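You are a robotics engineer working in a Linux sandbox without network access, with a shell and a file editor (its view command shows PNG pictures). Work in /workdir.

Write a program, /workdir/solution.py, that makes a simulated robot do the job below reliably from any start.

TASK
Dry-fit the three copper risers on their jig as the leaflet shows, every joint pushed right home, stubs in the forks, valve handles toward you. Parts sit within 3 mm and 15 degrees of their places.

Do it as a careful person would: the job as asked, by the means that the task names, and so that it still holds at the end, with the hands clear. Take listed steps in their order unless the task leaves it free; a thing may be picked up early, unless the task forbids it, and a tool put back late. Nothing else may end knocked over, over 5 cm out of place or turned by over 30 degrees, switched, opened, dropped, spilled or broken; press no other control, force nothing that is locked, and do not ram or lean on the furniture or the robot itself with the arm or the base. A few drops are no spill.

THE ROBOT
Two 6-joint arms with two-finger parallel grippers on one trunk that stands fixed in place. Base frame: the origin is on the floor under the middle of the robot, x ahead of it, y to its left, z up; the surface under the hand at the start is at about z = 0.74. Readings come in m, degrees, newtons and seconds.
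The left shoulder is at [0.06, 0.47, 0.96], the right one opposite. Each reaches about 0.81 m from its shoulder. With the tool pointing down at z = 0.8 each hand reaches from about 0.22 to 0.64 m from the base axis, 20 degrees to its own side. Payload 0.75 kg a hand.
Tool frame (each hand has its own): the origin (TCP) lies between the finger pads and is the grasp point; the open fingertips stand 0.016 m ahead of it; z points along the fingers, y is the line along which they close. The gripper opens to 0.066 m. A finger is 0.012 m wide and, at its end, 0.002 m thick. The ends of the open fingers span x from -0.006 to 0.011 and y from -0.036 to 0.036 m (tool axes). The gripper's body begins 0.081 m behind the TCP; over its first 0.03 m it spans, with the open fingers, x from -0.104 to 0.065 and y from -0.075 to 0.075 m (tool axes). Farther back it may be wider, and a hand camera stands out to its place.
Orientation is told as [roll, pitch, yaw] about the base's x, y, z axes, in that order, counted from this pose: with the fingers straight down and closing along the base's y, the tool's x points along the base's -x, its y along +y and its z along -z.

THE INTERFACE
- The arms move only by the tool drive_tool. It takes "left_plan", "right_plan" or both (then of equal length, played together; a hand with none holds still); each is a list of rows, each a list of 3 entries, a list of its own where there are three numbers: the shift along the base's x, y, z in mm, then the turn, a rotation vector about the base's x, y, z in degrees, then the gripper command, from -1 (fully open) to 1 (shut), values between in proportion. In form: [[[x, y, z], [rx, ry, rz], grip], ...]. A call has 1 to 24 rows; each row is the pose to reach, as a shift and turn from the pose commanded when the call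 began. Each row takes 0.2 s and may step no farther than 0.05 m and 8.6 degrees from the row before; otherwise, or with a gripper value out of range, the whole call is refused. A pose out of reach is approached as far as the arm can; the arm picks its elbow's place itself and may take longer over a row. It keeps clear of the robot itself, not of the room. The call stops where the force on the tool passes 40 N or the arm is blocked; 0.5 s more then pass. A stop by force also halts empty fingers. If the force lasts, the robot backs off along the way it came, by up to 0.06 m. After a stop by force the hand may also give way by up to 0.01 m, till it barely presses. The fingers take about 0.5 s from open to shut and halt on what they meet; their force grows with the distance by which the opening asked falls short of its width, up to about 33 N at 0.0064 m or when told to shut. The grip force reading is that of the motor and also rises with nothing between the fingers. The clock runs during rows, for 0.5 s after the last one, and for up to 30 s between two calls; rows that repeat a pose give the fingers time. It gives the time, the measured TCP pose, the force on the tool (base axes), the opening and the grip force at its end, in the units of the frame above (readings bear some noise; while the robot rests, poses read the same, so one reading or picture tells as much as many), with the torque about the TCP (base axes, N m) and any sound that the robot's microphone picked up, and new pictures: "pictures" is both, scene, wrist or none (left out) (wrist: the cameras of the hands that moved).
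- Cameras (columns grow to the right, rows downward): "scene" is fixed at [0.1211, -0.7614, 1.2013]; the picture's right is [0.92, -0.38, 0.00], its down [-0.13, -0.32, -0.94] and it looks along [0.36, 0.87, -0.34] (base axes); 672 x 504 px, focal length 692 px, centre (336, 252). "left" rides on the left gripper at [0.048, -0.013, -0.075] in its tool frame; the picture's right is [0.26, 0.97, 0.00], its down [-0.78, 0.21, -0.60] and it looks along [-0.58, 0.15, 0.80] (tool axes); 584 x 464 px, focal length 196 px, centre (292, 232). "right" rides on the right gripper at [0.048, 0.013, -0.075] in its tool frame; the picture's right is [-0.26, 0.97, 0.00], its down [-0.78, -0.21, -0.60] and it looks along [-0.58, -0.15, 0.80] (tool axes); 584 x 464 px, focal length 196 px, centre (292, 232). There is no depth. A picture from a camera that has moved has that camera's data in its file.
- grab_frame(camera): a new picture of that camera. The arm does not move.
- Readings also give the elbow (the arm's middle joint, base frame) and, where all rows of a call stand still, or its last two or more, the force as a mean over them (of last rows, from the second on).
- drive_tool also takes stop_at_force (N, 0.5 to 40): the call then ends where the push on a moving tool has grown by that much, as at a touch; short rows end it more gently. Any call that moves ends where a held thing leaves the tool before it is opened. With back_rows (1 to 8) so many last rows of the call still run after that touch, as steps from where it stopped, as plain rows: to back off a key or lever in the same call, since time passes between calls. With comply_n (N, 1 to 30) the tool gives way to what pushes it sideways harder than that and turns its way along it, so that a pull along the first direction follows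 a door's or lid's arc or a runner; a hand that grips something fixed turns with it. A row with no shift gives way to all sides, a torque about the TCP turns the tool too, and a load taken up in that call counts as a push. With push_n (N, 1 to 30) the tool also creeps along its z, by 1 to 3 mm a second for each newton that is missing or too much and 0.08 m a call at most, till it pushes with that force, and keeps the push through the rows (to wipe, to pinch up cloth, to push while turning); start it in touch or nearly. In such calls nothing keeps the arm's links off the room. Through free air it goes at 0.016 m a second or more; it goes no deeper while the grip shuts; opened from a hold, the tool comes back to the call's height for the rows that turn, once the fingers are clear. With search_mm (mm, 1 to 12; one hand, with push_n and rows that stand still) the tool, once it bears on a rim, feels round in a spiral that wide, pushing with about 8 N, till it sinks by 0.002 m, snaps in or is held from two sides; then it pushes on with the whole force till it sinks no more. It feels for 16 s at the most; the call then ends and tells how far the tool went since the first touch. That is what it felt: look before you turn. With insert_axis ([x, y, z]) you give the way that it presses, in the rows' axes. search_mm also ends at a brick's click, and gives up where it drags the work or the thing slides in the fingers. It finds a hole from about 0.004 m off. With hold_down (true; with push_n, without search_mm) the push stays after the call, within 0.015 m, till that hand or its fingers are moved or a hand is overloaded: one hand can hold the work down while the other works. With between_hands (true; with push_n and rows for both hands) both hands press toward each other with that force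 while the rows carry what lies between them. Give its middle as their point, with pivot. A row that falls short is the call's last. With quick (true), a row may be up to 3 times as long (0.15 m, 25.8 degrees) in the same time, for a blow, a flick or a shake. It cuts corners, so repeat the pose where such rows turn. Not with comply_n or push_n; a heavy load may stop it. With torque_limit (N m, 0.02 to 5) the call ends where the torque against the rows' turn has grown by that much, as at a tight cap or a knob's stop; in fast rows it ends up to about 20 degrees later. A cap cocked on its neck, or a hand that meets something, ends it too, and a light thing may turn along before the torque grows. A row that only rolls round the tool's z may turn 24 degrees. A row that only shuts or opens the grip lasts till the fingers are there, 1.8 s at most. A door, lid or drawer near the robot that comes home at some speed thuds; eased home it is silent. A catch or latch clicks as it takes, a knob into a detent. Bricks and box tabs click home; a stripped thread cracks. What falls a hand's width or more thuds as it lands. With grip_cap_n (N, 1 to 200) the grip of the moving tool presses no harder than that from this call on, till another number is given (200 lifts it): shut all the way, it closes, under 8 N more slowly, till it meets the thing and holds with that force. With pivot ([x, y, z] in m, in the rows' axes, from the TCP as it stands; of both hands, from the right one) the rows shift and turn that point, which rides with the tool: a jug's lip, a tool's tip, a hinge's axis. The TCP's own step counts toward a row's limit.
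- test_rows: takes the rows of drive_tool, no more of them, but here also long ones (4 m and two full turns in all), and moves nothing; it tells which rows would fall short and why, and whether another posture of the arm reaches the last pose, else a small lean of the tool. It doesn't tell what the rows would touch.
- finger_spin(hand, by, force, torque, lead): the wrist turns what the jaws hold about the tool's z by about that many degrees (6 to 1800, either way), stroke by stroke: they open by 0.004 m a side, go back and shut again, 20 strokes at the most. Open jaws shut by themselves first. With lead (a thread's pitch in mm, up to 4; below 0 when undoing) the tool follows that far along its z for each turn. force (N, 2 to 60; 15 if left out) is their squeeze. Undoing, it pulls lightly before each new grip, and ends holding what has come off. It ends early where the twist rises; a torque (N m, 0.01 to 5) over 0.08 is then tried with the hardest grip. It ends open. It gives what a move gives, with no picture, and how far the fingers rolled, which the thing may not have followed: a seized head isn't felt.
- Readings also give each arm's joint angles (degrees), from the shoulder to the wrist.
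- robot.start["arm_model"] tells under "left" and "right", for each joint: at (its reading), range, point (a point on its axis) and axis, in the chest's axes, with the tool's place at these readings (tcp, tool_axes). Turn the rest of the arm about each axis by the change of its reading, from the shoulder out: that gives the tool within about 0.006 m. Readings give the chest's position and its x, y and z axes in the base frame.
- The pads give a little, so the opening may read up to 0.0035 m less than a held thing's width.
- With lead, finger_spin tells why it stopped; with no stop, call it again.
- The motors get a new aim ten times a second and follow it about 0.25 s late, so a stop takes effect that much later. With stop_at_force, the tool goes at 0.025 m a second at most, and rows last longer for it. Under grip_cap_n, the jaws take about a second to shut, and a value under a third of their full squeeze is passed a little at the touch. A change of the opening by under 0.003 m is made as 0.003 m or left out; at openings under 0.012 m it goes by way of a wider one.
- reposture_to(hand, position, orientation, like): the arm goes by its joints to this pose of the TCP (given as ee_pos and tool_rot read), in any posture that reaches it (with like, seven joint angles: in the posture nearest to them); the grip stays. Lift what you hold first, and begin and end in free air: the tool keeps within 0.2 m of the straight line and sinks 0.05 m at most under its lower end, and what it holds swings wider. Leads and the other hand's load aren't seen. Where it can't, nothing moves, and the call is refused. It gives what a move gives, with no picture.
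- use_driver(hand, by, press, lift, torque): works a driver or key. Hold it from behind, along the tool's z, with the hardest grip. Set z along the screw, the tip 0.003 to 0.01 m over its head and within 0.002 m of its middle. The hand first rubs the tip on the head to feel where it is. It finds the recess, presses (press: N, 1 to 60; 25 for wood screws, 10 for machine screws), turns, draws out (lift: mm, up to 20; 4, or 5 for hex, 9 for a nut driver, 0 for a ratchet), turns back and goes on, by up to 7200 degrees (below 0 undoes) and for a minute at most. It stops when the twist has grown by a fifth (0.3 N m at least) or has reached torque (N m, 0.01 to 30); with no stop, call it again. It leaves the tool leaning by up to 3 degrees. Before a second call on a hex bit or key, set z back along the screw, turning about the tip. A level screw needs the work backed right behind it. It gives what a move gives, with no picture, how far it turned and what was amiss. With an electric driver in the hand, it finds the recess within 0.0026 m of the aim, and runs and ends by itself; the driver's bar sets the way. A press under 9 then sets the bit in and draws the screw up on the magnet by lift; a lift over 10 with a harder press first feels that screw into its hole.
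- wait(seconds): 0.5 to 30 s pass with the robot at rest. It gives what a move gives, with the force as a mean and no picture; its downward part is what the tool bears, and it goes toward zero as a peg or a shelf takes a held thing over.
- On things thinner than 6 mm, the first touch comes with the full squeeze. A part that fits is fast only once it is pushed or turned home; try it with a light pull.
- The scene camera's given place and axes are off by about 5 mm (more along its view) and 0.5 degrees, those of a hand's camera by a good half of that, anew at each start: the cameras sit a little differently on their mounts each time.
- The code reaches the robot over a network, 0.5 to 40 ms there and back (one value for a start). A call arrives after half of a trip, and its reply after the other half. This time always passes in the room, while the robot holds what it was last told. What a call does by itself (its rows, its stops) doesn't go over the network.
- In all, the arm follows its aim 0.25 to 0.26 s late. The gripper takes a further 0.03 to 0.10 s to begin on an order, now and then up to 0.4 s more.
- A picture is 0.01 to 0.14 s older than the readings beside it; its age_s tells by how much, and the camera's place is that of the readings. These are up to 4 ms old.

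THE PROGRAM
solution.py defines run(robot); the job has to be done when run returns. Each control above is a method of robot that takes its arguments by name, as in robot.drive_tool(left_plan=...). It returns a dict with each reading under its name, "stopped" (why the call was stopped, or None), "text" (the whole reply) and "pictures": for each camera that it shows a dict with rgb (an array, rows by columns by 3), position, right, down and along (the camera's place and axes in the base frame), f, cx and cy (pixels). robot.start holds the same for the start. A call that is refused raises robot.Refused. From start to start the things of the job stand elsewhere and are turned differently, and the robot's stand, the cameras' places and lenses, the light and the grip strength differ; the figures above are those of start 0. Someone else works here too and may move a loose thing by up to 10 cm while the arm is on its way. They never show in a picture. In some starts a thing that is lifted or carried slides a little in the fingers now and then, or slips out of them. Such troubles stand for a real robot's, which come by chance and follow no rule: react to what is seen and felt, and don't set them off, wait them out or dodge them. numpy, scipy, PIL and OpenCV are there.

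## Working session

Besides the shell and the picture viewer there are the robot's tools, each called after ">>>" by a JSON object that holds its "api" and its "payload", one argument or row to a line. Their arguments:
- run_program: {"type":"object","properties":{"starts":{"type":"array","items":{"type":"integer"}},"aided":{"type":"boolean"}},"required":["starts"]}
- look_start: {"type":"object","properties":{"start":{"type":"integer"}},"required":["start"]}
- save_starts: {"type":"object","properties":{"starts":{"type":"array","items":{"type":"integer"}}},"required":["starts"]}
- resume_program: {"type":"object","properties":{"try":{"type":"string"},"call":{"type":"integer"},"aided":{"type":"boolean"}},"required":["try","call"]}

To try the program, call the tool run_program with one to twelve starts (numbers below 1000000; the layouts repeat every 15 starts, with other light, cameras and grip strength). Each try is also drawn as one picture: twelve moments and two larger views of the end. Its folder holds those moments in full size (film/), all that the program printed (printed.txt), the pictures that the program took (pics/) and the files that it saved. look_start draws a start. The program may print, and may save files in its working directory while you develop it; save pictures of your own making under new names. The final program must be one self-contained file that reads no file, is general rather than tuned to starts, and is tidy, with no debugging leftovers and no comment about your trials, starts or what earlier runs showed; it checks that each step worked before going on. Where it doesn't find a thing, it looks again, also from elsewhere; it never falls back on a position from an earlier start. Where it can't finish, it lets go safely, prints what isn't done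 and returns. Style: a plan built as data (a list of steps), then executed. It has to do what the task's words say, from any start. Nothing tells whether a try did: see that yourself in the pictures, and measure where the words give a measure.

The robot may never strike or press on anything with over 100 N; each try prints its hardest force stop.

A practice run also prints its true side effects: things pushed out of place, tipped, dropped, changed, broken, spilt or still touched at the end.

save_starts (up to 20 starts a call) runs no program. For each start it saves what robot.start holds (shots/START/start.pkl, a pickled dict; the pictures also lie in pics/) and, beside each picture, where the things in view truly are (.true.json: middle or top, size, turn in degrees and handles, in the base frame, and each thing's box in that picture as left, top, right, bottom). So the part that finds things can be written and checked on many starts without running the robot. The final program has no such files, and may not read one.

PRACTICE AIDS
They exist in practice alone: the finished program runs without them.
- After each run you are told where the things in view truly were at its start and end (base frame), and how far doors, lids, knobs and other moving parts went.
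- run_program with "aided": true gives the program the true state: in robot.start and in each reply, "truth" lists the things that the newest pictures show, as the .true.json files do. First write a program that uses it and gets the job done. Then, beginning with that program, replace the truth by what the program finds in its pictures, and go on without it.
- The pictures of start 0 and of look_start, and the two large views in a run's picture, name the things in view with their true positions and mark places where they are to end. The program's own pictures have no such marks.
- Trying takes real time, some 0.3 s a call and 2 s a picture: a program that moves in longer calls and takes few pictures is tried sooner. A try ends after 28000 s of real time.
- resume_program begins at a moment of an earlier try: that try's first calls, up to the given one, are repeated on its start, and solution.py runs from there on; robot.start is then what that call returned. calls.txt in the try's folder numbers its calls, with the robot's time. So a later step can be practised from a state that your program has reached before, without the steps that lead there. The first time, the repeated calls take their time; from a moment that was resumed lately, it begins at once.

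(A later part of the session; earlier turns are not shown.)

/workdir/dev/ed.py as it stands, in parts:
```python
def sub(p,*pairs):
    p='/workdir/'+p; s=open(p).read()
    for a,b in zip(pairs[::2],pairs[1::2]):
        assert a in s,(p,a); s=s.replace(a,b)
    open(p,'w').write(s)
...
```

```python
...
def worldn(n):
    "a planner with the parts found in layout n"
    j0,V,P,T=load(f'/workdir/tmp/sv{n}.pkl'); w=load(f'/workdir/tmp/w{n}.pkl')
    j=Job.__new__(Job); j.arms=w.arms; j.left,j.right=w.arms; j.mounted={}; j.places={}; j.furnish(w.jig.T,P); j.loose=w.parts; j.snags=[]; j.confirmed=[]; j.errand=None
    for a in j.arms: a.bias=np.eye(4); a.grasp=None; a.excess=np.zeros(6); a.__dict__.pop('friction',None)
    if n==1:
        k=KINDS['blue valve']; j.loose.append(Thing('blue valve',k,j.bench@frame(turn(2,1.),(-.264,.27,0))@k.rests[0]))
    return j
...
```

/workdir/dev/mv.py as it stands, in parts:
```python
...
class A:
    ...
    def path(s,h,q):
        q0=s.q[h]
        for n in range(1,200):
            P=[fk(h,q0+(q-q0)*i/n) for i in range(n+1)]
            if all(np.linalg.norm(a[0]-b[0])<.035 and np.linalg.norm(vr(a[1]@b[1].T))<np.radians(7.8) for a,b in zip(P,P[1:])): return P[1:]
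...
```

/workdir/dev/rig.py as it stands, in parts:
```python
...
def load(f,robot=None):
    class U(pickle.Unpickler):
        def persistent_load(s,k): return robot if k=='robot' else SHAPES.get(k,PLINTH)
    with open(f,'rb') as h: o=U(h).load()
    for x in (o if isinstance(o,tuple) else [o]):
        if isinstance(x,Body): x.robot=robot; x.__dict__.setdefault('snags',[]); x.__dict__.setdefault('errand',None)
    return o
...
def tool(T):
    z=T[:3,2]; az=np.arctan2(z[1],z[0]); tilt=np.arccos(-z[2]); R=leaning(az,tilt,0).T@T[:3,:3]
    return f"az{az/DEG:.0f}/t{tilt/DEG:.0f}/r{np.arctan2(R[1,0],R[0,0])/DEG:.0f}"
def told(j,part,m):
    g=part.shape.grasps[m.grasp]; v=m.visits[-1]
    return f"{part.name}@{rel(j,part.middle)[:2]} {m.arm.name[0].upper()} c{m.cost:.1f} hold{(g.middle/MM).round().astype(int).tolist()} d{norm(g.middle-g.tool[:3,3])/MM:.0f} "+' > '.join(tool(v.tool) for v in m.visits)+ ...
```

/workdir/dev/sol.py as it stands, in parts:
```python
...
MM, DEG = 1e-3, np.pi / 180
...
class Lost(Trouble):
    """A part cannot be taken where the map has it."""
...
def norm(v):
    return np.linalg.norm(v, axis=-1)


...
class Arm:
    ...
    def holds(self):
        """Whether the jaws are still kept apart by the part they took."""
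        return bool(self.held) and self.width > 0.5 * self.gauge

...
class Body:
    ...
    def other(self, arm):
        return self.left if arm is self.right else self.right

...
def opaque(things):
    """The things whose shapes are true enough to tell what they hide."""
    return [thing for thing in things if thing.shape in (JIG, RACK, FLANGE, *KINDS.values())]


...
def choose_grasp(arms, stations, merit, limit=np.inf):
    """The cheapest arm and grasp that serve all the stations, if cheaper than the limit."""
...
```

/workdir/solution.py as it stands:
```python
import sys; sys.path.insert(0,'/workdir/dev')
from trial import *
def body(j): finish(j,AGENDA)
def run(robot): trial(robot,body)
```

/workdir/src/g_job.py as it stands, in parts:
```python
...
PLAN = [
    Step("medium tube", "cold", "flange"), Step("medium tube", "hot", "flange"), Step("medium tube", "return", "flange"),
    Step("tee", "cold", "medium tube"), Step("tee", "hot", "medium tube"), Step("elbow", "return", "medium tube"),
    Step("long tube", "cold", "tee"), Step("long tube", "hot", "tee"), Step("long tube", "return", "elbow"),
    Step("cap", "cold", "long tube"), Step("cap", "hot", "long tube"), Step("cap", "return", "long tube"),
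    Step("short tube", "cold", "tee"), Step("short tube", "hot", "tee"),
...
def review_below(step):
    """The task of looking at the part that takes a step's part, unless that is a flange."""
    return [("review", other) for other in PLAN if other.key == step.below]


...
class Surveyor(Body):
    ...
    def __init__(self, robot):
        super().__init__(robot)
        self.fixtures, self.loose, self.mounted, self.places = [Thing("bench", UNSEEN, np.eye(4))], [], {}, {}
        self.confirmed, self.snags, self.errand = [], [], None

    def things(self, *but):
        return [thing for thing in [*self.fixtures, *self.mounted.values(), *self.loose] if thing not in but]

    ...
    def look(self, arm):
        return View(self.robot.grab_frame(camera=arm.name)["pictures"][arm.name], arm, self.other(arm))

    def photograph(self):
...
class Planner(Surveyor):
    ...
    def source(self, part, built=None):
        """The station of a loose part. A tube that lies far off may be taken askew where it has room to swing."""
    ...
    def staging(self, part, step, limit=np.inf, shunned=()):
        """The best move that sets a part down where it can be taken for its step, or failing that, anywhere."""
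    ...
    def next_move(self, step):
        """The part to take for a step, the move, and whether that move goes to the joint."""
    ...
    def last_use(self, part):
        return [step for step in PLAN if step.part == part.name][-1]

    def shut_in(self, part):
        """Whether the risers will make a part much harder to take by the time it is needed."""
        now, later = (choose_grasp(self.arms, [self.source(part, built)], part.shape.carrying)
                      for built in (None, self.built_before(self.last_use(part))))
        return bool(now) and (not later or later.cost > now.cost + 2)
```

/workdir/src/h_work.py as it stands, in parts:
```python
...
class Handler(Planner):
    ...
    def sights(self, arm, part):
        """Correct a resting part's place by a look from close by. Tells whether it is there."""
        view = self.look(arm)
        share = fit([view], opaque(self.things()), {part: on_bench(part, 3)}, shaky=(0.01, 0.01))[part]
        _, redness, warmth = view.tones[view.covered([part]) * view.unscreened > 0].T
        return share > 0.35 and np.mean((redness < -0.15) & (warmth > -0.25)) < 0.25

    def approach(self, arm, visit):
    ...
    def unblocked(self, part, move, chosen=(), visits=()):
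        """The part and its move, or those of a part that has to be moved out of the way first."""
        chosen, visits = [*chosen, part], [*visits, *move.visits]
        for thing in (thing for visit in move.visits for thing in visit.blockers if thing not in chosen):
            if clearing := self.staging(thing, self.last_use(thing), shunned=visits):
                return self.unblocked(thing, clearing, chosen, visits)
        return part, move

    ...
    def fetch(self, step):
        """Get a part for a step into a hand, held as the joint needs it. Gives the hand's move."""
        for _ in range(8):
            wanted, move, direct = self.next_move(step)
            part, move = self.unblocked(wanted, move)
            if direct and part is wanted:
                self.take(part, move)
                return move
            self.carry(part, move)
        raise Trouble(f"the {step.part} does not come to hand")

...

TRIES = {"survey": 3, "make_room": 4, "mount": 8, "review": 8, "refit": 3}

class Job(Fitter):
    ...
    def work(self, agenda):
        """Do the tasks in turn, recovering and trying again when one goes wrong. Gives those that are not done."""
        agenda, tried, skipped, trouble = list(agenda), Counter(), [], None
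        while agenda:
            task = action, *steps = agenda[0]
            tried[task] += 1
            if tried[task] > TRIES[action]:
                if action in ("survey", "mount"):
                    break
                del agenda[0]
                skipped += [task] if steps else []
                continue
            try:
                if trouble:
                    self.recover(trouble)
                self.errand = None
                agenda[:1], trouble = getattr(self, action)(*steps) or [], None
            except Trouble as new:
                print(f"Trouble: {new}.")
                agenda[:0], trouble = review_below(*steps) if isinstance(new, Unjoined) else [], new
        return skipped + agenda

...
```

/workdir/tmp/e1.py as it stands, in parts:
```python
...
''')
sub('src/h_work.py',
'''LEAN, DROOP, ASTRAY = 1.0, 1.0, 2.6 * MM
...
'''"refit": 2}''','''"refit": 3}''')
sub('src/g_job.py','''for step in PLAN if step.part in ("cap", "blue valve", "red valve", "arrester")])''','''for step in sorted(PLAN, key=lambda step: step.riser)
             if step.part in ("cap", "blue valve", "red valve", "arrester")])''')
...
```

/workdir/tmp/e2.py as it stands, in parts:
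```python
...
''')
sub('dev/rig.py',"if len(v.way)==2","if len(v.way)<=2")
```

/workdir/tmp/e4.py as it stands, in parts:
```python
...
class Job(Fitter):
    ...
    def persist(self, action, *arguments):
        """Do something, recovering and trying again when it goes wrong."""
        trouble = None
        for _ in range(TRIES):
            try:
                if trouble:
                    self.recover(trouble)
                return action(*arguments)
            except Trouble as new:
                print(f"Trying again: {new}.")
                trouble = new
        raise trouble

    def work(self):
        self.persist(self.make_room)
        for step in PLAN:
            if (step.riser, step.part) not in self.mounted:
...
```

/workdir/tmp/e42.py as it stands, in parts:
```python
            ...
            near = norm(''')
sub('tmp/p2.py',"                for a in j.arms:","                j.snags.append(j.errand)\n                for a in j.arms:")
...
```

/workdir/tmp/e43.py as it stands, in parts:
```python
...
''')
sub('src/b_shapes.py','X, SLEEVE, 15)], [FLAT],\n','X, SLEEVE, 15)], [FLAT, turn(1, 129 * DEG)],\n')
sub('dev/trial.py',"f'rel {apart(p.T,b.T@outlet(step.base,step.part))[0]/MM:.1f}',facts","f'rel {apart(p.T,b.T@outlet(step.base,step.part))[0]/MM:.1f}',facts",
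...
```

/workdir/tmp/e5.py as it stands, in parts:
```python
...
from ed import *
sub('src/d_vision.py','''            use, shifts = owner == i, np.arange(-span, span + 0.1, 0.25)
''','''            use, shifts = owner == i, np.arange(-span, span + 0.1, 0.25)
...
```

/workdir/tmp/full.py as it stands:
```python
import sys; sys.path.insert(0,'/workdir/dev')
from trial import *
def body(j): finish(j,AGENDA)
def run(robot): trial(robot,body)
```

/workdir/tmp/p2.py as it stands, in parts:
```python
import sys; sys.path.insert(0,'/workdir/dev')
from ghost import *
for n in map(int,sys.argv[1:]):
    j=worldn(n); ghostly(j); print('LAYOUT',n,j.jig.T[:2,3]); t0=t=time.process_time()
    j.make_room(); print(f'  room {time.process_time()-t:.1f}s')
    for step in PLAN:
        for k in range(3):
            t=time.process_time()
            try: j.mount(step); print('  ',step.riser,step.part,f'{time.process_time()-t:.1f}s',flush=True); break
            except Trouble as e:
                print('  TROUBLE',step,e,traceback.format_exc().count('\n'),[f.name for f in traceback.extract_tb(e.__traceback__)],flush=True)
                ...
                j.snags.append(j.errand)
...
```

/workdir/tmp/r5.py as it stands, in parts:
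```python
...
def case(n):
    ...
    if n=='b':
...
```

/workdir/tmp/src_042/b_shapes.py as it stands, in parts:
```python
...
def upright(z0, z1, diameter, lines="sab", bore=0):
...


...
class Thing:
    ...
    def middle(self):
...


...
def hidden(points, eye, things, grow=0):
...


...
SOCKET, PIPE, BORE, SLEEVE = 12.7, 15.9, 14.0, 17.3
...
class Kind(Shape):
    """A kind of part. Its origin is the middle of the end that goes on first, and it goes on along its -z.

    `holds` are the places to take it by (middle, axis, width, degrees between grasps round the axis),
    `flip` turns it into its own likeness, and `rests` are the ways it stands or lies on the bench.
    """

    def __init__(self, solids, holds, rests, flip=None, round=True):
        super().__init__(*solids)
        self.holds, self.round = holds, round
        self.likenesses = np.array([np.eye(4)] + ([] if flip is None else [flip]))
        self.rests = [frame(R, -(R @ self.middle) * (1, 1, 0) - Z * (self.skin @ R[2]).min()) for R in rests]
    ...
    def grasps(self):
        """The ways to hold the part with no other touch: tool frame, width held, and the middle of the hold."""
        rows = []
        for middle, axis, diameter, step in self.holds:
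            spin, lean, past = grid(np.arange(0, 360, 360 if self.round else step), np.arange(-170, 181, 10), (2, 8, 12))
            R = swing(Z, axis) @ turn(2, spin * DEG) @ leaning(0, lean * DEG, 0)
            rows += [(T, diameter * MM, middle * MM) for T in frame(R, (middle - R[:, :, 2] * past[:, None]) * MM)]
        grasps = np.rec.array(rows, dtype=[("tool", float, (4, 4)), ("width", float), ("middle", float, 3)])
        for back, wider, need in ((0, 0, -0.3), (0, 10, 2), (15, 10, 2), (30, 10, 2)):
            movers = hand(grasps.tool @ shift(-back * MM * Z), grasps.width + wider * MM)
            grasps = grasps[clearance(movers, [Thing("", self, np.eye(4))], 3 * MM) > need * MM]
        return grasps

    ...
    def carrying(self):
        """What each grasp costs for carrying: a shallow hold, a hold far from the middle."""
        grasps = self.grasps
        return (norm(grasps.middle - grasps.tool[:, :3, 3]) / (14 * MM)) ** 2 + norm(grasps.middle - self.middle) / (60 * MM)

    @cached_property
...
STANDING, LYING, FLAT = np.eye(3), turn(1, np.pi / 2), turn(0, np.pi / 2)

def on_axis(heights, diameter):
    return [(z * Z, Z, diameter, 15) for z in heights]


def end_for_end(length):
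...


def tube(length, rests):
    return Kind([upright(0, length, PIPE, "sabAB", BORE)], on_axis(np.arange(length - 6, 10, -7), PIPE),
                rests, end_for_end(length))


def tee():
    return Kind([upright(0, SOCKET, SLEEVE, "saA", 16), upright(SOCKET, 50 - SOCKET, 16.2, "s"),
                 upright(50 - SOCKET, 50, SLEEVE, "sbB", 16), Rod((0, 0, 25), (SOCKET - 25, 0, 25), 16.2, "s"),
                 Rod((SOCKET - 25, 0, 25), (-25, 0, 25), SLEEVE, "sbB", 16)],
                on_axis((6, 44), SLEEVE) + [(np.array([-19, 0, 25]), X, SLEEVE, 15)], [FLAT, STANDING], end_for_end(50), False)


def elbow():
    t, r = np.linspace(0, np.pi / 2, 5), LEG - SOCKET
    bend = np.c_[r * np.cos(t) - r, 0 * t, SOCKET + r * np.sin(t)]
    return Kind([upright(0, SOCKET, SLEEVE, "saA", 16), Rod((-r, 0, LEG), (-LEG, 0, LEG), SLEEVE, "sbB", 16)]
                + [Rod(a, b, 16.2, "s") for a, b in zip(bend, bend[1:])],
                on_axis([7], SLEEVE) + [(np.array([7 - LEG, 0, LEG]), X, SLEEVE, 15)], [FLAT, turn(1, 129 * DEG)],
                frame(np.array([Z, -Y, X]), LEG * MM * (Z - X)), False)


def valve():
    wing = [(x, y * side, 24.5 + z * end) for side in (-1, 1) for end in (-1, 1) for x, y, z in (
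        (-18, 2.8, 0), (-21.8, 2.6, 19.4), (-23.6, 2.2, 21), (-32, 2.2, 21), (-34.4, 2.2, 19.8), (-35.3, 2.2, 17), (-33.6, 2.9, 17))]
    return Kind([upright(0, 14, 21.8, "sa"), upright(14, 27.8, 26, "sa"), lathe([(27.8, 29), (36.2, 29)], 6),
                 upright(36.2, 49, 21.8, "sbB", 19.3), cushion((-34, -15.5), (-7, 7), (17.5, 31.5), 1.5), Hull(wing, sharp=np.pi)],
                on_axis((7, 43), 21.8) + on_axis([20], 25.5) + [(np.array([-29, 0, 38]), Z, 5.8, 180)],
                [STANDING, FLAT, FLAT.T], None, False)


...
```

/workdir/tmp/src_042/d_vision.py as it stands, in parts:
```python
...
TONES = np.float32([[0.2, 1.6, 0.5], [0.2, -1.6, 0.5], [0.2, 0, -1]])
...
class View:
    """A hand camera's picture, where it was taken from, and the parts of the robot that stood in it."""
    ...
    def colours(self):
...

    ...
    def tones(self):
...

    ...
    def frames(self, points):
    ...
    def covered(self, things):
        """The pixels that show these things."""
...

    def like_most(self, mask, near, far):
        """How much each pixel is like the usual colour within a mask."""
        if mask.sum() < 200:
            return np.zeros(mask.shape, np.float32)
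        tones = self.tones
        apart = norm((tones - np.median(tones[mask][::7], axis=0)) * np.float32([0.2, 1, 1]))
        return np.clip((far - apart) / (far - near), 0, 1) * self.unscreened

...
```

```bash
cd /workdir && python3 - <<'E'
import sys; sys.path.insert(0,'dev')
from ed import *
sub('src/d_vision.py','''    def like_most(self, mask, near, far):''','''    def mat_share(self, part):
        """How much of a part's place in the picture has the green of the bare mat."""
        _, redness, warmth = (np.log(self.colours[self.covered([part]) * self.unscreened > 0]) @ TONES).T
        return ((redness < -0.15) & (warmth > -0.25)).sum() / (len(redness) + 20)

    def like_most(self, mask, near, far):''')
sub('src/h_work.py','''        _, redness, warmth = view.tones[view.covered([part]) * view.unscreened > 0].T
        return share > 0.35 and np.mean((redness < -0.15) & (warmth > -0.25)) < 0.25
''','''        return share > 0.35 and view.mat_share(part) < 0.3
''','''        for _ in range(8):
            wanted, move, direct''','''        for _ in range(8):
            self.take_stock()
            wanted, move, direct''',
'''                agenda[:0], trouble = review_below(*steps) if isinstance(new, Unjoined) else [], new
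''','''                trouble = new
                if isinstance(trouble, Unjoined):
                    agenda[:0] = review_below(*steps)
                elif isinstance(trouble, (Lost, Missing)) and steps:
                    agenda[:0] = [("make_room",)]
''','"make_room": 4','"make_room": 15')
sub('src/g_job.py','''        return View(self.robot.grab_frame(camera=arm.name)["pictures"][arm.name], arm, self.other(arm))
''','''        """A new picture. Loose parts in whose places it shows the bare mat are noted."""
        view = View(self.robot.grab_frame(camera=arm.name)["pictures"][arm.name], arm, self.other(arm))
        self.vanished += [part for part in self.loose if view.frames(part.middle) and view.mat_share(part) > 0.85
                          and not hidden(part.middle[None], view.eye, opaque(self.things(part)), 5 * MM)]
        return view

    def take_stock(self):
        for part in self.vanished:
            if part in self.loose and part not in self.confirmed:
                raise Lost(part)
''','self.confirmed, self.snags, self.errand = [], [], None','self.vanished, self.confirmed, self.snags, self.errand = [], [], [], None')
sub('dev/rig.py',"x.__dict__.setdefault('snags',[]);","x.__dict__.setdefault('snags',[]); x.__dict__.setdefault('vanished',[]); [a.__dict__.setdefault('gauge',.02) for a in x.arms];")
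sub('dev/ghost.py',"j.snags=[]; j.confirmed=[];","j.snags=[]; j.vanished=[]; j.confirmed=[];")
# 7 top holds
sub('src/b_shapes.py','''    `holds` are the places to take it by (middle, axis, width, degrees between grasps round the axis),''',
'''    `holds` are the places to take it by (middle, axis, width, degrees between grasps round the axis, cost),''',
'for middle, axis, diameter, step in self.holds:','for middle, axis, diameter, step, cost in self.holds:',
'rows += [(T, diameter * MM, middle * MM) for T in','rows += [(T, diameter * MM, middle * MM, cost) for T in',
'("middle", float, 3)])','("middle", float, 3), ("cost", float)])',
'''        return (norm(grasps.middle - grasps.tool[:, :3, 3]) / (14 * MM)) ** 2 + norm(grasps.middle - self.middle) / (60 * MM)
''','''        shallow = norm(grasps.middle - grasps.tool[:, :3, 3]) / (14 * MM)
        return grasps.cost + shallow ** 2 + norm(grasps.middle - self.middle) / (60 * MM)
''',
'''def on_axis(heights, diameter):
    return [(z * Z, Z, diameter, 15) for z in heights]''','''def on_axis(heights, diameter, cost=0):
    return [(z * Z, Z, diameter, 15, cost) for z in heights]''',
'''    return Kind([upright(0, length, PIPE, "sabAB", BORE)], on_axis(np.arange(length - 6, 10, -7), PIPE),
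                rests, end_for_end(length))''','''    holds = on_axis(np.arange(length - 6, 10, -7), PIPE) + on_axis([length - 2.5], PIPE, 4)
    return Kind([upright(0, length, PIPE, "sabAB", BORE)], holds, rests, end_for_end(length))''',
'X, SLEEVE, 15)], [FLAT, STANDING]','X, SLEEVE, 15, 0)], [FLAT, STANDING]',
'X, SLEEVE, 15)], [FLAT, turn','X, SLEEVE, 15, 0)], [FLAT, turn',
'Z, 5.8, 180)]','Z, 5.8, 180, 0)]')
E
python3 build.py; cat > tmp/u4.py <<'E'
from r5 import *
j,part,hs,w=case('b')
m=choose_grasp(j.arms,[j.source(part)],part.shape.carrying); print(m and told(j,part,m))
print(j.shut_in(part)); m=j.staging(part,j.last_use(part)); print(m and told(j,part,m))
j=load('/workdir/runs/042_start24/cp0287.pkl')
w,m,d=j.next_move(PLAN[4]); print(told(j,w,m),d)
p,m2=j.unblocked(w,m); print(told(j,p,m2))
E
cd tmp; OMP_NUM_THREADS=1 python3 u4.py;  OMP_NUM_THREADS=1 python3 r5.py b
```

```text
short tube@[116, 210] L c6.2 hold[0, 0, 42] d12 az-20/t51/r1 STAGE[116, 210, 5]
False
short tube@[116, 210] L c9.8 hold[0, 0, 42] d12 az-20/t51/r1 > az-1/t50/r-0 STAGE[-210, 250, 4]
tee@[-237, 158] L c16.0 hold[0, 0, 6] d12 az-86/t50/r1 > az49/t40/r179 STAGE[-260, 150, 7] BLOCK arrester BLOCK arrester False
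arrester@[-228, 280] L c4.2 hold[0, 0, 42] d2 az-90/t30/r-179 > az-70/t30/r-179 STAGE[-200, 10, 22]
b [116, 210, 4] [ 0.6 -0.1]
   left level 284 24 [(-27, 49, 0, 42, 12.5), (-30, 49, 0, 42, 9.2), (-27, 52, 0, 42, 8.5)] [-30.  69.  38.   5.  24.  -6.]
         []
   left roll15 552 53 [(-30, 49, -15, 42, 10.2), (-27, 49, -15, 42, 8.5), (-33, 52, -15, 42, 8.3)] [-29.  69.  38.  -2.  24. -12.]
   left roll30 549 56 [(-27, 49, 30, 42, 8.7), (-30, 49, 30, 42, 8.7), (-21, 52, 30, 42, 8.4)] [-30.  69.  38.   5.  24.  24.]
   left push no reach
   right level no reach
   right roll15 no reach
   right roll30 no reach
   right push no reach
```

```bash
cd /workdir/tmp && (OMP_NUM_THREADS=1 timeout 560 python3 p2.py 12 9 6 0 > g1.txt 2>&1 & OMP_NUM_THREADS=1 timeout 560 python3 p2.py 14 11 7 4 > g2.txt 2>&1; wait); grep -hE "LAYOUT|TROUBLE|DONE|BLOCK|Error|room|take cap" g1.txt g2.txt | cut -c1-200
```

```text
LAYOUT 12 [0.6  0.01]
  room 23.1s
    take cap@[-288, 203] L c4.7 hold[0, 0, 11] d12 az-139/t50/r-0 > az-6/t40/r171
    take cap@[-185, 38] L c5.7 hold[0, 0, 11] d12 az41/t30/r0 > az-3/t60/r173
    take cap@[-168, -110] R c4.3 hold[0, 0, 11] d12 az71/t50/r0 > az8/t40/r-171
DONE 12 cpu 115 sim 871 {(28, True): 93, 't': 19.39717606200008}
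LAYOUT 9 [ 0.64 -0.06]
  room 11.0s
    take cap@[-215, -54] R c4.6 hold[0, 0, 11] d12 az-1/t50/r-0 > az6/t41/r-171
    take cap@[-234, 215] L c4.9 hold[0, 0, 11] d12 az39/t50/r-0 > az-15/t42/r162
    take cap@[-278, 234] R c5.1 hold[0, 0, 11] d12 az49/t50/r-0 > az6/t41/r-171
DONE 9 cpu 68 sim 882 {(28, True): 94, 't': 16.90688051099987}
LAYOUT 6 [0.54 0.  ]
    take cap@[3, 140] L c12.6 hold[0, 0, 11] d12 az63/t0/r-27 > az49/t0/r9 STAGE[-190, 70, -11]
  room 41.6s
    take cap@[-112, -26] R c4.5 hold[0, 0, 11] d12 az1/t50/r0 > az8/t40/r-171
    take cap@[-120, 62] L c4.6 hold[0, 0, 11] d12 az31/t50/r-0 > az-6/t40/r171
    take cap@[-190, 70] R c4.5 hold[0, 0, 11] d12 az80/t50/r-0 > az8/t40/r-171
DONE 6 cpu 125 sim 771 {(28, True): 83, 't': 16.715674035999996}
LAYOUT 0 [0.55 0.  ]
  room 23.4s
    take cap@[-249, -31] L c4.5 hold[0, 0, 11] d12 az-110/t50/r-0 > az-7/t40/r170
    take cap@[99, 160] L c5.5 hold[0, 0, 11] d12 az-30/t30/r-0 > az0/t60/r180
    take cap@[85, -126] R c4.6 hold[0, 0, 11] d12 az70/t50/r-0 > az7/t40/r-171
DONE 0 cpu 89 sim 755 {(28, True): 80, 't': 15.386147434000065}
LAYOUT 14 [0.59 0.  ]
    take cap@[-105, 130] L c5.9 hold[0, 0, 11] d12 az121/t0/r-160 > az-170/t0/r-171 STAGE[-260, -20, -11]
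  room 22.9s
    take cap@[-148, -130] R c4.8 hold[0, 0, 11] d12 az10/t50/r0 > az14/t41/r-162
    take cap@[-129, -42] L c5.9 hold[0, 0, 11] d12 az-30/t30/r-0 > az7/t61/r-166
    take cap@[-260, -20] R c4.5 hold[0, 0, 11] d12 az71/t50/r0 > az8/t40/r-171
DONE 14 cpu 104 sim 774 {(28, True): 85, 't': 18.01806284399998}
LAYOUT 11 [ 0.6 -0.1]
  room 15.8s
    take cap@[-260, 219] R c4.6 hold[0, 0, 11] d12 az110/t50/r-0 > az7/t41/r-171
    take cap@[27, -261] R c5.8 hold[0, 0, 11] d12 az-50/t41/r0 > az5/t51/r-172
    take cap@[-201, -78] R c5.4 hold[0, 0, 11] d12 az89/t30/r-1 > az3/t60/r-173
DONE 11 cpu 80 sim 738 {(28, True): 81, 't': 18.700414793999883, (28, False): 2}
LAYOUT 7 [ 0.55 -0.  ]
    take cap@[57, 72] L c15.8 hold[0, 0, 11] d12 az-30/t29/r-180 > az41/t30/r-179 STAGE[-170, 30, -11]
    take cap@[-72, 136] L c18.1 hold[0, 0, 11] d12 az159/t1/r-101 > az161/t1/r131 STAGE[-220, 0, -11]
  room 32.2s
    take cap@[-170, 30] R c5.6 hold[0, 0, 11] d12 az21/t29/r1 > az3/t60/r-173
    take cap@[-186, 217] L c5.5 hold[0, 0, 11] d12 az71/t30/r2 > az-0/t59/r-180
    take cap@[-220, 0] R c6.1 hold[0, 0, 11] d8 az161/t1/r31 > az161/t1/r161 STAGE[-210, -200, -11]
    take cap@[-210, -200] R c5.4 hold[0, 0, 11] d12 az170/t51/r-0 > az7/t40/r-170
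DONE 7 cpu 111 sim 919 {(28, True): 94, 't': 18.124215095999915}
LAYOUT 4 [0.6 0. ]
  room 12.7s
    take cap@[-281, 131] L c4.8 hold[0, 0, 11] d12 az-100/t50/r-0 > az-14/t41/r161
    take cap@[-179, 14] L c4.3 hold[0, 0, 11] d12 az0/t50/r-0 > az-7/t40/r170
    take cap@[-110, -85] R c4.3 hold[0, 0, 11] d12 az0/t50/r-1 > az7/t40/r-171
  TROUBLE red valve of the hot riser a red valve lies where no hand can take it 12 ['<module>', 'mount', 'fetch', 'next_move']
  TROUBLE red valve of the hot riser a red valve lies where no hand can take it 12 ['<module>', 'mount', 'fetch', 'next_move']
  TROUBLE red valve of the hot riser a red valve lies where no hand can take it 12 ['<module>', 'mount', 'fetch', 'next_move']
DONE 4 cpu 79 sim 803 {(28, True): 79, 't': 15.755958166000482, (28, False): 1, (15, False): 1, (15, True): 1}
```

```bash
cd /workdir && cp tmp/full.py solution.py
```

```text
(no output)
```

>>> {"api": "run_program", "payload": {
  "starts": [27,29,36,37,39,41],
  "aided": true
}}

```text
start 27: the program ran to its end; ended at 2284 s after 1052 calls; force stops 0; side effects: none; picture: runs/044_start27/film.png
truly, at the start (base frame, m): medium cut tube middle [0.458, 0.172, 0.778], turned 90.0 degrees; medium cut tube middle [0.506, 0.218, 0.778], turned 90.0 degrees; medium cut tube middle [0.554, 0.172, 0.778], turned 90.0 degrees; bright copper tee middle [0.378, 0.224, 0.749], turned -164.0 degrees; bright copper tee middle [0.354, -0.191, 0.749], turned -168.0 degrees; bright copper elbow middle [0.407, -0.05, 0.749], turned 123.0 degrees; long cut tube middle [0.675, -0.234, 0.748], turned 149.0 degrees; bright end cap middle [0.41, 0.038, 0.747], turned -39.0 degrees; long cut tube middle [0.561, -0.192, 0.754], turned 18.0 degrees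; bright end cap middle [0.428, -0.109, 0.747], turned 63.0 degrees; long cut tube middle [0.492, -0.205, 0.754], turned 9.0 degrees; bright end cap middle [0.308, 0.202, 0.747], turned 177.0 degrees; short cut tube middle [0.391, 0.15, 0.762], turned -27.0 degrees; short cut tube middle [0.481, -0.104, 0.762], turned 14.0 degrees; red-handled ball valve middle [0.471, -0.055, 0.765], turned 112.0 degrees; water hammer arrester middle [0.65, 0.049, 0.78], turned -32.0 degrees
truly, at the end (base frame, m): medium cut tube middle [0.596, -0.08, 0.797], turned 98.0 degrees; medium cut tube middle [0.595, 0.0, 0.8], turned 31.0 degrees; medium cut tube middle [0.595, 0.08, 0.8], turned -8.0 degrees; bright copper tee middle [0.587, 0.0, 0.845], turned 89.0 degrees; bright copper tee middle [0.587, 0.08, 0.845], turned -91.0 degrees; bright copper elbow middle [0.587, -0.08, 0.836], turned 90.0 degrees; long cut tube middle [0.534, -0.08, 0.845], turned 91.0 degrees; bright end cap middle [0.493, -0.079, 0.844], turned 89.0 degrees; long cut tube middle [0.534, 0.0, 0.845], turned 90.0 degrees; bright end cap middle [0.493, 0.001, 0.845], turned 90.0 degrees; long cut tube middle [0.535, 0.08, 0.845], turned -90.0 degrees; bright end cap middle [0.494, 0.081, 0.845], turned 89.0 degrees; short cut tube middle [0.595, 0.0, 0.879], turned 5.0 degrees; short cut tube middle [0.595, 0.079, 0.879], turned -84.0 degrees; red-handled ball valve middle [0.584, 0.079, 0.914], turned -90.0 degrees; water hammer arrester middle [0.595, 0.078, 0.966], turned -60.0 degrees
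undone 0 []

start 29: the program ran to its end; ended at 1785 s after 859 calls; force stops 0; side effects: none; picture: runs/044_start29/film.png
truly, at the start (base frame, m): medium cut tube middle [0.458, 0.172, 0.778], turned 90.0 degrees; medium cut tube middle [0.506, 0.218, 0.778], turned 90.0 degrees; medium cut tube middle [0.554, 0.172, 0.778], turned 90.0 degrees; bright copper tee middle [0.343, 0.184, 0.749], turned -150.0 degrees; bright copper tee middle [0.378, -0.186, 0.749], turned 177.0 degrees; bright copper elbow middle [0.414, 0.004, 0.749], turned 146.0 degrees; long cut tube middle [0.667, -0.174, 0.748], turned 1.0 degrees; bright end cap middle [0.447, -0.13, 0.747], turned -80.0 degrees; long cut tube middle [0.563, -0.197, 0.754], turned 43.0 degrees; bright end cap middle [0.49, 0.129, 0.747], turned -78.0 degrees; long cut tube middle [0.492, -0.19, 0.754], turned 0.0 degrees; bright end cap middle [0.466, -0.042, 0.747], turned -8.0 degrees; short cut tube middle [0.303, 0.036, 0.762], turned 67.0 degrees; short cut tube middle [0.427, 0.257, 0.762], turned 92.0 degrees; red-handled ball valve middle [0.388, -0.075, 0.765], turned -103.0 degrees; water hammer arrester middle [0.666, 0.258, 0.78], turned -139.0 degrees
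truly, at the end (base frame, m): medium cut tube middle [0.595, 0.0, 0.8], turned 98.0 degrees; medium cut tube middle [0.596, -0.08, 0.797], turned -91.0 degrees; medium cut tube middle [0.595, 0.08, 0.8], turned -9.0 degrees; bright copper tee middle [0.587, 0.08, 0.845], turned -90.0 degrees; bright copper tee middle [0.587, 0.0, 0.845], turned 89.0 degrees; bright copper elbow middle [0.587, -0.08, 0.836], turned 90.0 degrees; long cut tube middle [0.533, -0.08, 0.845], turned 72.0 degrees; bright end cap middle [0.493, 0.001, 0.845], turned 89.0 degrees; long cut tube middle [0.533, 0.08, 0.845], turned -90.0 degrees; bright end cap middle [0.492, -0.079, 0.844], turned -90.0 degrees; long cut tube middle [0.534, 0.001, 0.845], turned 89.0 degrees; bright end cap middle [0.492, 0.08, 0.845], turned -90.0 degrees; short cut tube middle [0.595, 0.0, 0.879], turned 107.0 degrees; short cut tube middle [0.595, 0.08, 0.879], turned 31.0 degrees; red-handled ball valve middle [0.584, 0.08, 0.914], turned -90.0 degrees; water hammer arrester middle [0.594, 0.08, 0.966], turned 161.0 degrees
undone 0 []

start 36: the program ran to its end; ended at 2267 s after 1043 calls; force stops 0; side effects: none; picture: runs/044_start36/film.png
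truly, at the start (base frame, m): medium cut tube middle [0.408, 0.172, 0.778], turned 90.0 degrees; medium cut tube middle [0.456, 0.218, 0.778], turned 90.0 degrees; medium cut tube middle [0.504, 0.172, 0.778], turned 90.0 degrees; bright copper tee middle [0.29, 0.131, 0.749], turned -154.0 degrees; bright copper tee middle [0.291, -0.084, 0.749], turned 169.0 degrees; bright copper elbow middle [0.38, -0.019, 0.749], turned 176.0 degrees; long cut tube middle [0.538, -0.19, 0.754], turned 0.0 degrees; bright end cap middle [0.546, 0.14, 0.747], turned 58.0 degrees; long cut tube middle [0.49, -0.19, 0.754], turned 0.0 degrees; bright end cap middle [0.433, -0.026, 0.747], turned 80.0 degrees; long cut tube middle [0.442, -0.19, 0.754], turned 0.0 degrees; bright end cap middle [0.425, 0.062, 0.747], turned 7.0 degrees; short cut tube middle [0.306, 0.251, 0.762], turned 70.0 degrees; short cut tube middle [0.437, 0.276, 0.762], turned -10.0 degrees; red-handled ball valve middle [0.385, -0.103, 0.765], turned -90.0 degrees; water hammer arrester middle [0.363, 0.21, 0.78], turned 49.0 degrees
truly, at the end (base frame, m): medium cut tube middle [0.545, 0.08, 0.8], turned 146.0 degrees; medium cut tube middle [0.546, -0.08, 0.797], turned 99.0 degrees; medium cut tube middle [0.545, 0.0, 0.8], turned -60.0 degrees; bright copper tee middle [0.537, 0.08, 0.845], turned -90.0 degrees; bright copper tee middle [0.537, 0.0, 0.845], turned 89.0 degrees; bright copper elbow middle [0.537, -0.08, 0.836], turned 90.0 degrees; long cut tube middle [0.484, 0.0, 0.845], turned 91.0 degrees; bright end cap middle [0.442, -0.08, 0.844], turned 89.0 degrees; long cut tube middle [0.483, -0.08, 0.845], turned -82.0 degrees; bright end cap middle [0.443, 0.001, 0.845], turned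 -90.0 degrees; long cut tube middle [0.482, 0.08, 0.845], turned -101.0 degrees; bright end cap middle [0.441, 0.081, 0.845], turned 90.0 degrees; short cut tube middle [0.544, 0.0, 0.879], turned -81.0 degrees; short cut tube middle [0.545, 0.08, 0.879], turned -151.0 degrees; red-handled ball valve middle [0.533, 0.08, 0.914], turned -89.0 degrees; water hammer arrester middle [0.544, 0.079, 0.966], turned -17.0 degrees
Trouble: a medium tube is not where it was.
undone 0 []

start 37: the program ran to its end; ended at 2004 s after 917 calls; force stops 0; side effects: none; picture: runs/044_start37/film.png
truly, at the start (base frame, m): medium cut tube middle [0.408, 0.172, 0.778], turned 90.0 degrees; medium cut tube middle [0.456, 0.218, 0.778], turned 90.0 degrees; medium cut tube middle [0.504, 0.172, 0.778], turned 90.0 degrees; bright copper tee middle [0.305, 0.221, 0.749], turned -162.0 degrees; bright copper tee middle [0.302, -0.183, 0.749], turned 139.0 degrees; bright copper elbow middle [0.392, -0.057, 0.749], turned 173.0 degrees; long cut tube middle [0.642, -0.187, 0.748], turned 26.0 degrees; bright end cap middle [0.359, 0.216, 0.747], turned 111.0 degrees; long cut tube middle [0.558, -0.202, 0.754], turned -162.0 degrees; bright end cap middle [0.602, 0.072, 0.747], turned -8.0 degrees; long cut tube middle [0.442, -0.19, 0.754], turned 0.0 degrees; bright end cap middle [0.473, 0.137, 0.747], turned 28.0 degrees; short cut tube middle [0.364, 0.264, 0.762], turned 168.0 degrees; short cut tube middle [0.386, 0.332, 0.762], turned 49.0 degrees; red-handled ball valve middle [0.385, -0.137, 0.765], turned 13.0 degrees; water hammer arrester middle [0.42, 0.098, 0.78], turned 131.0 degrees
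truly, at the end (base frame, m): medium cut tube middle [0.545, 0.0, 0.8], turned -54.0 degrees; medium cut tube middle [0.546, -0.08, 0.797], turned -31.0 degrees; medium cut tube middle [0.545, 0.08, 0.8], turned -2.0 degrees; bright copper tee middle [0.537, 0.08, 0.845], turned -90.0 degrees; bright copper tee middle [0.537, 0.0, 0.845], turned 90.0 degrees; bright copper elbow middle [0.537, -0.08, 0.836], turned 89.0 degrees; long cut tube middle [0.483, -0.079, 0.845], turned -86.0 degrees; bright end cap middle [0.442, -0.078, 0.844], turned -91.0 degrees; long cut tube middle [0.485, 0.0, 0.845], turned -59.0 degrees; bright end cap middle [0.443, 0.001, 0.845], turned -90.0 degrees; long cut tube middle [0.485, 0.08, 0.845], turned -90.0 degrees; bright end cap middle [0.443, 0.08, 0.845], turned 90.0 degrees; short cut tube middle [0.545, 0.0, 0.879], turned 70.0 degrees; short cut tube middle [0.545, 0.08, 0.879], turned -51.0 degrees; red-handled ball valve middle [0.533, 0.08, 0.914], turned -90.0 degrees; water hammer arrester middle [0.545, 0.0, 0.966], turned 4.0 degrees
undone 0 []

start 39: the program ran to its end; ended at 2253 s after 749 calls; force stops 1, the hardest at 40 N; side effects: none; picture: runs/044_start39/film.png
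truly, at the start (base frame, m): medium cut tube middle [0.508, 0.122, 0.778], turned 90.0 degrees; medium cut tube middle [0.556, 0.168, 0.778], turned 90.0 degrees; medium cut tube middle [0.604, 0.122, 0.778], turned 90.0 degrees; bright copper tee middle [0.409, 0.108, 0.749], turned -176.0 degrees; bright copper tee middle [0.386, -0.23, 0.749], turned 149.0 degrees; bright copper elbow middle [0.513, -0.026, 0.749], turned 132.0 degrees; long cut tube middle [0.69, -0.271, 0.748], turned -11.0 degrees; bright end cap middle [0.411, 0.164, 0.747], turned 102.0 degrees; long cut tube middle [0.613, -0.246, 0.754], turned 178.0 degrees; bright end cap middle [0.368, 0.183, 0.747], turned -126.0 degrees; long cut tube middle [0.493, -0.235, 0.748], turned -5.0 degrees; bright end cap middle [0.431, -0.104, 0.747], turned -177.0 degrees; short cut tube middle [0.436, -0.161, 0.762], turned -41.0 degrees; short cut tube middle [0.537, -0.106, 0.762], turned -9.0 degrees; red-handled ball valve middle [0.471, -0.259, 0.765], turned 176.0 degrees; water hammer arrester middle [0.539, 0.038, 0.78], turned 40.0 degrees
truly, at the end (base frame, m): medium cut tube middle [0.517, 0.145, 0.768], turned 161.0 degrees; medium cut tube middle [0.774, -0.111, 0.748], turned 144.0 degrees; medium cut tube middle [0.645, -0.05, 0.8], turned 129.0 degrees; bright copper tee middle [0.409, 0.108, 0.749], turned -176.0 degrees; bright copper tee middle [0.386, -0.23, 0.749], turned 149.0 degrees; bright copper elbow middle [0.513, -0.026, 0.749], turned 132.0 degrees; long cut tube middle [0.69, -0.271, 0.748], turned -11.0 degrees; bright end cap middle [0.411, 0.164, 0.747], turned 102.0 degrees; long cut tube middle [0.613, -0.246, 0.754], turned 178.0 degrees; bright end cap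 middle [0.368, 0.183, 0.747], turned -126.0 degrees; long cut tube middle [0.493, -0.235, 0.748], turned -5.0 degrees; bright end cap middle [0.431, -0.104, 0.747], turned -177.0 degrees; short cut tube middle [0.436, -0.161, 0.762], turned -41.0 degrees; short cut tube middle [0.386, -0.04, 0.762], turned -49.0 degrees; red-handled ball valve middle [0.471, -0.259, 0.765], turned 176.0 degrees; water hammer arrester middle [0.406, 0.23, 0.78], turned 89.0 degrees
Trouble: stopped in row 1 (right hand): the held thing left the tool; the commanded pose is now the measured one.
Trouble: right hand out of reach, approached as far as the arm can.
Trouble: right hand out of reach, approached as far as the arm can.
Trouble: right hand out of reach, approached as far as the arm can.
Trouble: right hand out of reach, approached as far as the arm can.
Trouble: stopped in row 6 (right hand): the force on the tool passed its limit at 40 N (the readings are from after the stop); the commanded pose is now the measured one.
Trouble: the right arm cannot follow a straight line there.
Trouble: the right arm cannot follow a straight line there.
Trouble: the right arm cannot follow a straight line there.
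Trouble: the right arm cannot follow a straight line there.
Trouble: the right arm cannot follow a straight line there.
Trouble: the right arm cannot follow a straight line there.
Trouble: the right arm cannot follow a straight line there.
Trouble: the right arm cannot follow a straight line there.
Trouble: the right arm cannot follow a straight line there.
Trouble: the right arm cannot follow a straight line there.
Trouble: the right arm cannot follow a straight line there.
Trouble: the right arm cannot follow a straight line there.
Trouble: the right arm cannot follow a straight line there.
Trouble: the right arm cannot follow a straight line there.
Trouble: the right arm cannot follow a straight line there.
Trouble: the right arm cannot follow a straight line there.
Trouble: the right arm cannot follow a straight line there.
Trouble: the right arm cannot follow a straight line there.
Trouble: the right arm cannot follow a straight line there.
Trouble: the right arm cannot follow a straight line there.
Trouble: the right arm cannot follow a straight line there.
Trouble: the right arm cannot follow a straight line there.
Trouble: the right arm finds no clear way.
Trouble: right hand out of reach, approached as far as the arm can.
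Trouble: a medium tube lies where no hand can take it.
Trouble: no medium tube is to be found.
Trouble: a medium tube is not where it was.
Trouble: a medium tube is not where it was.
Trouble: a medium tube is not where it was.
Trouble: a medium tube is not where it was.
Trouble: a medium tube is not where it was.
Trouble: a medium tube lies where no hand can take it.
undone 24 ['mount medium tube of the hot riser', 'mount medium tube of the return riser', 'mount tee of the cold riser']

start 41: the program ran to its end; ended at 2410 s after 1104 calls; force stops 0; side effects: none; picture: runs/044_start41/film.png
truly, at the start (base frame, m): medium cut tube middle [0.458, 0.072, 0.778], turned 90.0 degrees; medium cut tube middle [0.506, 0.118, 0.778], turned 90.0 degrees; medium cut tube middle [0.554, 0.072, 0.778], turned 90.0 degrees; bright copper tee middle [0.388, 0.03, 0.749], turned -154.0 degrees; bright copper tee middle [0.419, -0.31, 0.749], turned -174.0 degrees; bright copper elbow middle [0.403, -0.113, 0.749], turned 169.0 degrees; long cut tube middle [0.674, -0.256, 0.748], turned -4.0 degrees; bright end cap middle [0.394, -0.178, 0.747], turned -46.0 degrees; long cut tube middle [0.479, -0.169, 0.748], turned 17.0 degrees; bright end cap middle [0.335, 0.119, 0.747], turned 3.0 degrees; long cut tube middle [0.461, -0.279, 0.748], turned 0.0 degrees; bright end cap middle [0.621, -0.361, 0.747], turned -175.0 degrees; short cut tube middle [0.349, 0.194, 0.762], turned 77.0 degrees; short cut tube middle [0.711, 0.11, 0.762], turned 179.0 degrees; red-handled ball valve middle [0.33, -0.175, 0.765], turned 21.0 degrees; water hammer arrester middle [0.645, -0.024, 0.78], turned 150.0 degrees
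truly, at the end (base frame, m): medium cut tube middle [0.595, -0.1, 0.8], turned 101.0 degrees; medium cut tube middle [0.595, -0.02, 0.8], turned 30.0 degrees; medium cut tube middle [0.596, -0.18, 0.797], turned 146.0 degrees; bright copper tee middle [0.587, -0.1, 0.845], turned -90.0 degrees; bright copper tee middle [0.587, -0.02, 0.845], turned 90.0 degrees; bright copper elbow middle [0.586, -0.179, 0.836], turned 91.0 degrees; long cut tube middle [0.535, -0.019, 0.845], turned 90.0 degrees; bright end cap middle [0.492, -0.18, 0.844], turned 92.0 degrees; long cut tube middle [0.533, -0.18, 0.845], turned 91.0 degrees; bright end cap middle [0.49, -0.1, 0.845], turned 90.0 degrees; long cut tube middle [0.535, -0.1, 0.845], turned 90.0 degrees; bright end cap middle [0.492, -0.019, 0.845], turned 90.0 degrees; short cut tube middle [0.595, -0.1, 0.879], turned -4.0 degrees; short cut tube middle [0.595, -0.02, 0.879], turned 154.0 degrees; red-handled ball valve middle [0.584, -0.019, 0.914], turned -91.0 degrees; water hammer arrester middle [0.594, -0.019, 0.966], turned -78.0 degrees
Trouble: a long tube is not where it was.
Trouble: the left arm finds no clear way.
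Trouble: the left arm finds no clear way.
Trouble: a long tube lies where no hand can take it.
Trouble: a long tube lies where no hand can take it.
Trouble: a long tube lies where no hand can take it.
Trouble: a long tube lies where no hand can take it.
Trouble: a long tube lies where no hand can take it.
undone 0 []
```

```bash
cd /workdir; python3 tmp/fin.py 044_start27 044_start29 044_start36 044_start37 044_start41; grep -E "take|RECOVER|search done|==|UNDONE|!!" runs/044_start39/exp.txt | cut -c1-230 | head -24
```

```text
044_start27 1052 16 worst 2.8 R-long(2,0,0)=2.3 R-cap(2,1,-1)=2.8 H-arrester(0,-2,0)=2.0
044_start29 859 16 worst 2.2 H-long(-2,0,0)=2.2 R-cap(1,1,-1)=2.0 H-cap(-2,0,0)=2.1
044_start36 1043 16 worst 3.3 H-long(-3,0,0)=3.2 H-cap(-3,1,0)=3.3
044_start37 917 16 worst 2.6 R-cap(1,2,-1)=2.6
044_start41 1104 16 worst 4.1 C-cap(-4,0,0)=4.1 H-cap(-2,1,0)=2.3
[66 160s] search done, missing [] ['cap[429, -108, 748]', 'long[687, -278, 750]', 'tee[381, -234, 749]', 'cap[368, 180, 748]', 'elbo[512, -30, 749]', 'long[609, -252, 756]', 'cap[412, 160, 748]', 'shor[432, -165, 762]', 'long[490,
[66 160s] == survey jig [643.55 -55.91 759.68] missing [] clock 156 cpu 16 mem 446
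[66 163s] take short tube@[-107, -56] R c3.9 hold[0, 0, 25] d2 az-1/t20/r180 > az-40/t20/r-180 STAGE[-260, 10, 4]
[80 193s] take arrester@[-106, 88] L c3.9 hold[0, 0, 42] d2 az-40/t30/r0 > az9/t30/r-0 STAGE[-240, 280, 22]
[94 232s] take medium tube@[-138, 172] R c12.8 hold[0, 0, 52] d12 az60/t50/r-180 > az65/t50/r180
[104 262s]    !! ['stopped in row 1 (right hand): the held thing left the tool; the commanded pose is now the measured one']
[104 262s] RECOVER stopped in row 1 (right hand): the held thing left the tool; the commanded pose is now the measured one ['work', 'mount', 'bring', 'go', 'move', 'play']
[121 328s] search done, missing [] ['cap[429, -108, 748]', 'long[687, -278, 750]', 'tee[381, -234, 749]', 'cap[368, 180, 748]', 'elbo[512, -30, 749]', 'long[609, -252, 756]', 'cap[412, 160, 748]', 'shor[432, -165, 762]', 'long[490
[121 328s] == recovered, missing [] clock 307 cpu 36 mem 446
[121 336s] take medium tube@[-89, 218] L c12.4 hold[0, 0, 45] d2 az-1/t30/r180 > az-70/t30/r-180 STAGE[-200, 10, 14]
[136 402s] take medium tube@[-201, 10] R c12.2 hold[0, 0, 38] d2 az109/t60/r-0 > az-1/t60/r-0
[236 681s]    !! ['right hand out of reach, approached as far as the arm can: row 12 (row 12: joint 2 at its end (1 is at the shoulder); short by 0.004 m and 0.0 degrees)']
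[239 685s]    !! ['right hand out of reach, approached as far as the arm can: row 9 (row 9: joint 2 at its end (1 is at the shoulder); short by 0.008 m and 1.0 degrees)']
[250 702s]    !! ['right hand out of reach, approached as far as the arm can: row 8 (row 8: joint 2 at its end (1 is at the shoulder); short by 0.01 m and 1.0 degrees)']
[253 707s]    !! ['right hand out of reach, approached as far as the arm can: row 6 (row 6: joint 2 at its end (1 is at the shoulder); short by 0.008 m and 1.0 degrees)']
[256 711s]    !! ['stopped in row 6 (right hand): the force on the tool passed its limit at 40 N (the readings are from after the stop); the commanded pose is now the measured one']
[352 920s] == mount cold medium tube -> ['review'] clock 822 cpu 72 mem 446
[367 957s] == review cold medium tube -> ['refit'] clock 869 cpu 76 mem 446
[368 976s] RECOVER the right arm finds no clear way ['work', 'refit', 'approach', 'go']
[368 976s] == recovered, missing [] clock 875 cpu 89 mem 446
[385 1015s] == refit cold medium tube -> ['mount', 'review'] clock 939 cpu 93 mem 446
[385 1025s] take medium tube@[-41, 172] L c12.5 hold[0, 0, 45] d2 az-0/t50/r0 > az-21/t50/r0 STAGE[-200, 10, 14]
[400 1061s] take medium tube@[-199, 10] R c12.3 hold[0, 0, 52] d12 az-1/t50/r180 > az65/t50/r180
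[425 1137s]    !! ['right hand out of reach, approached as far as the arm can: row 13 (row 13: joint 2 at its end (1 is at the shoulder); short by 0.003 m and 0.0 degrees)']
```

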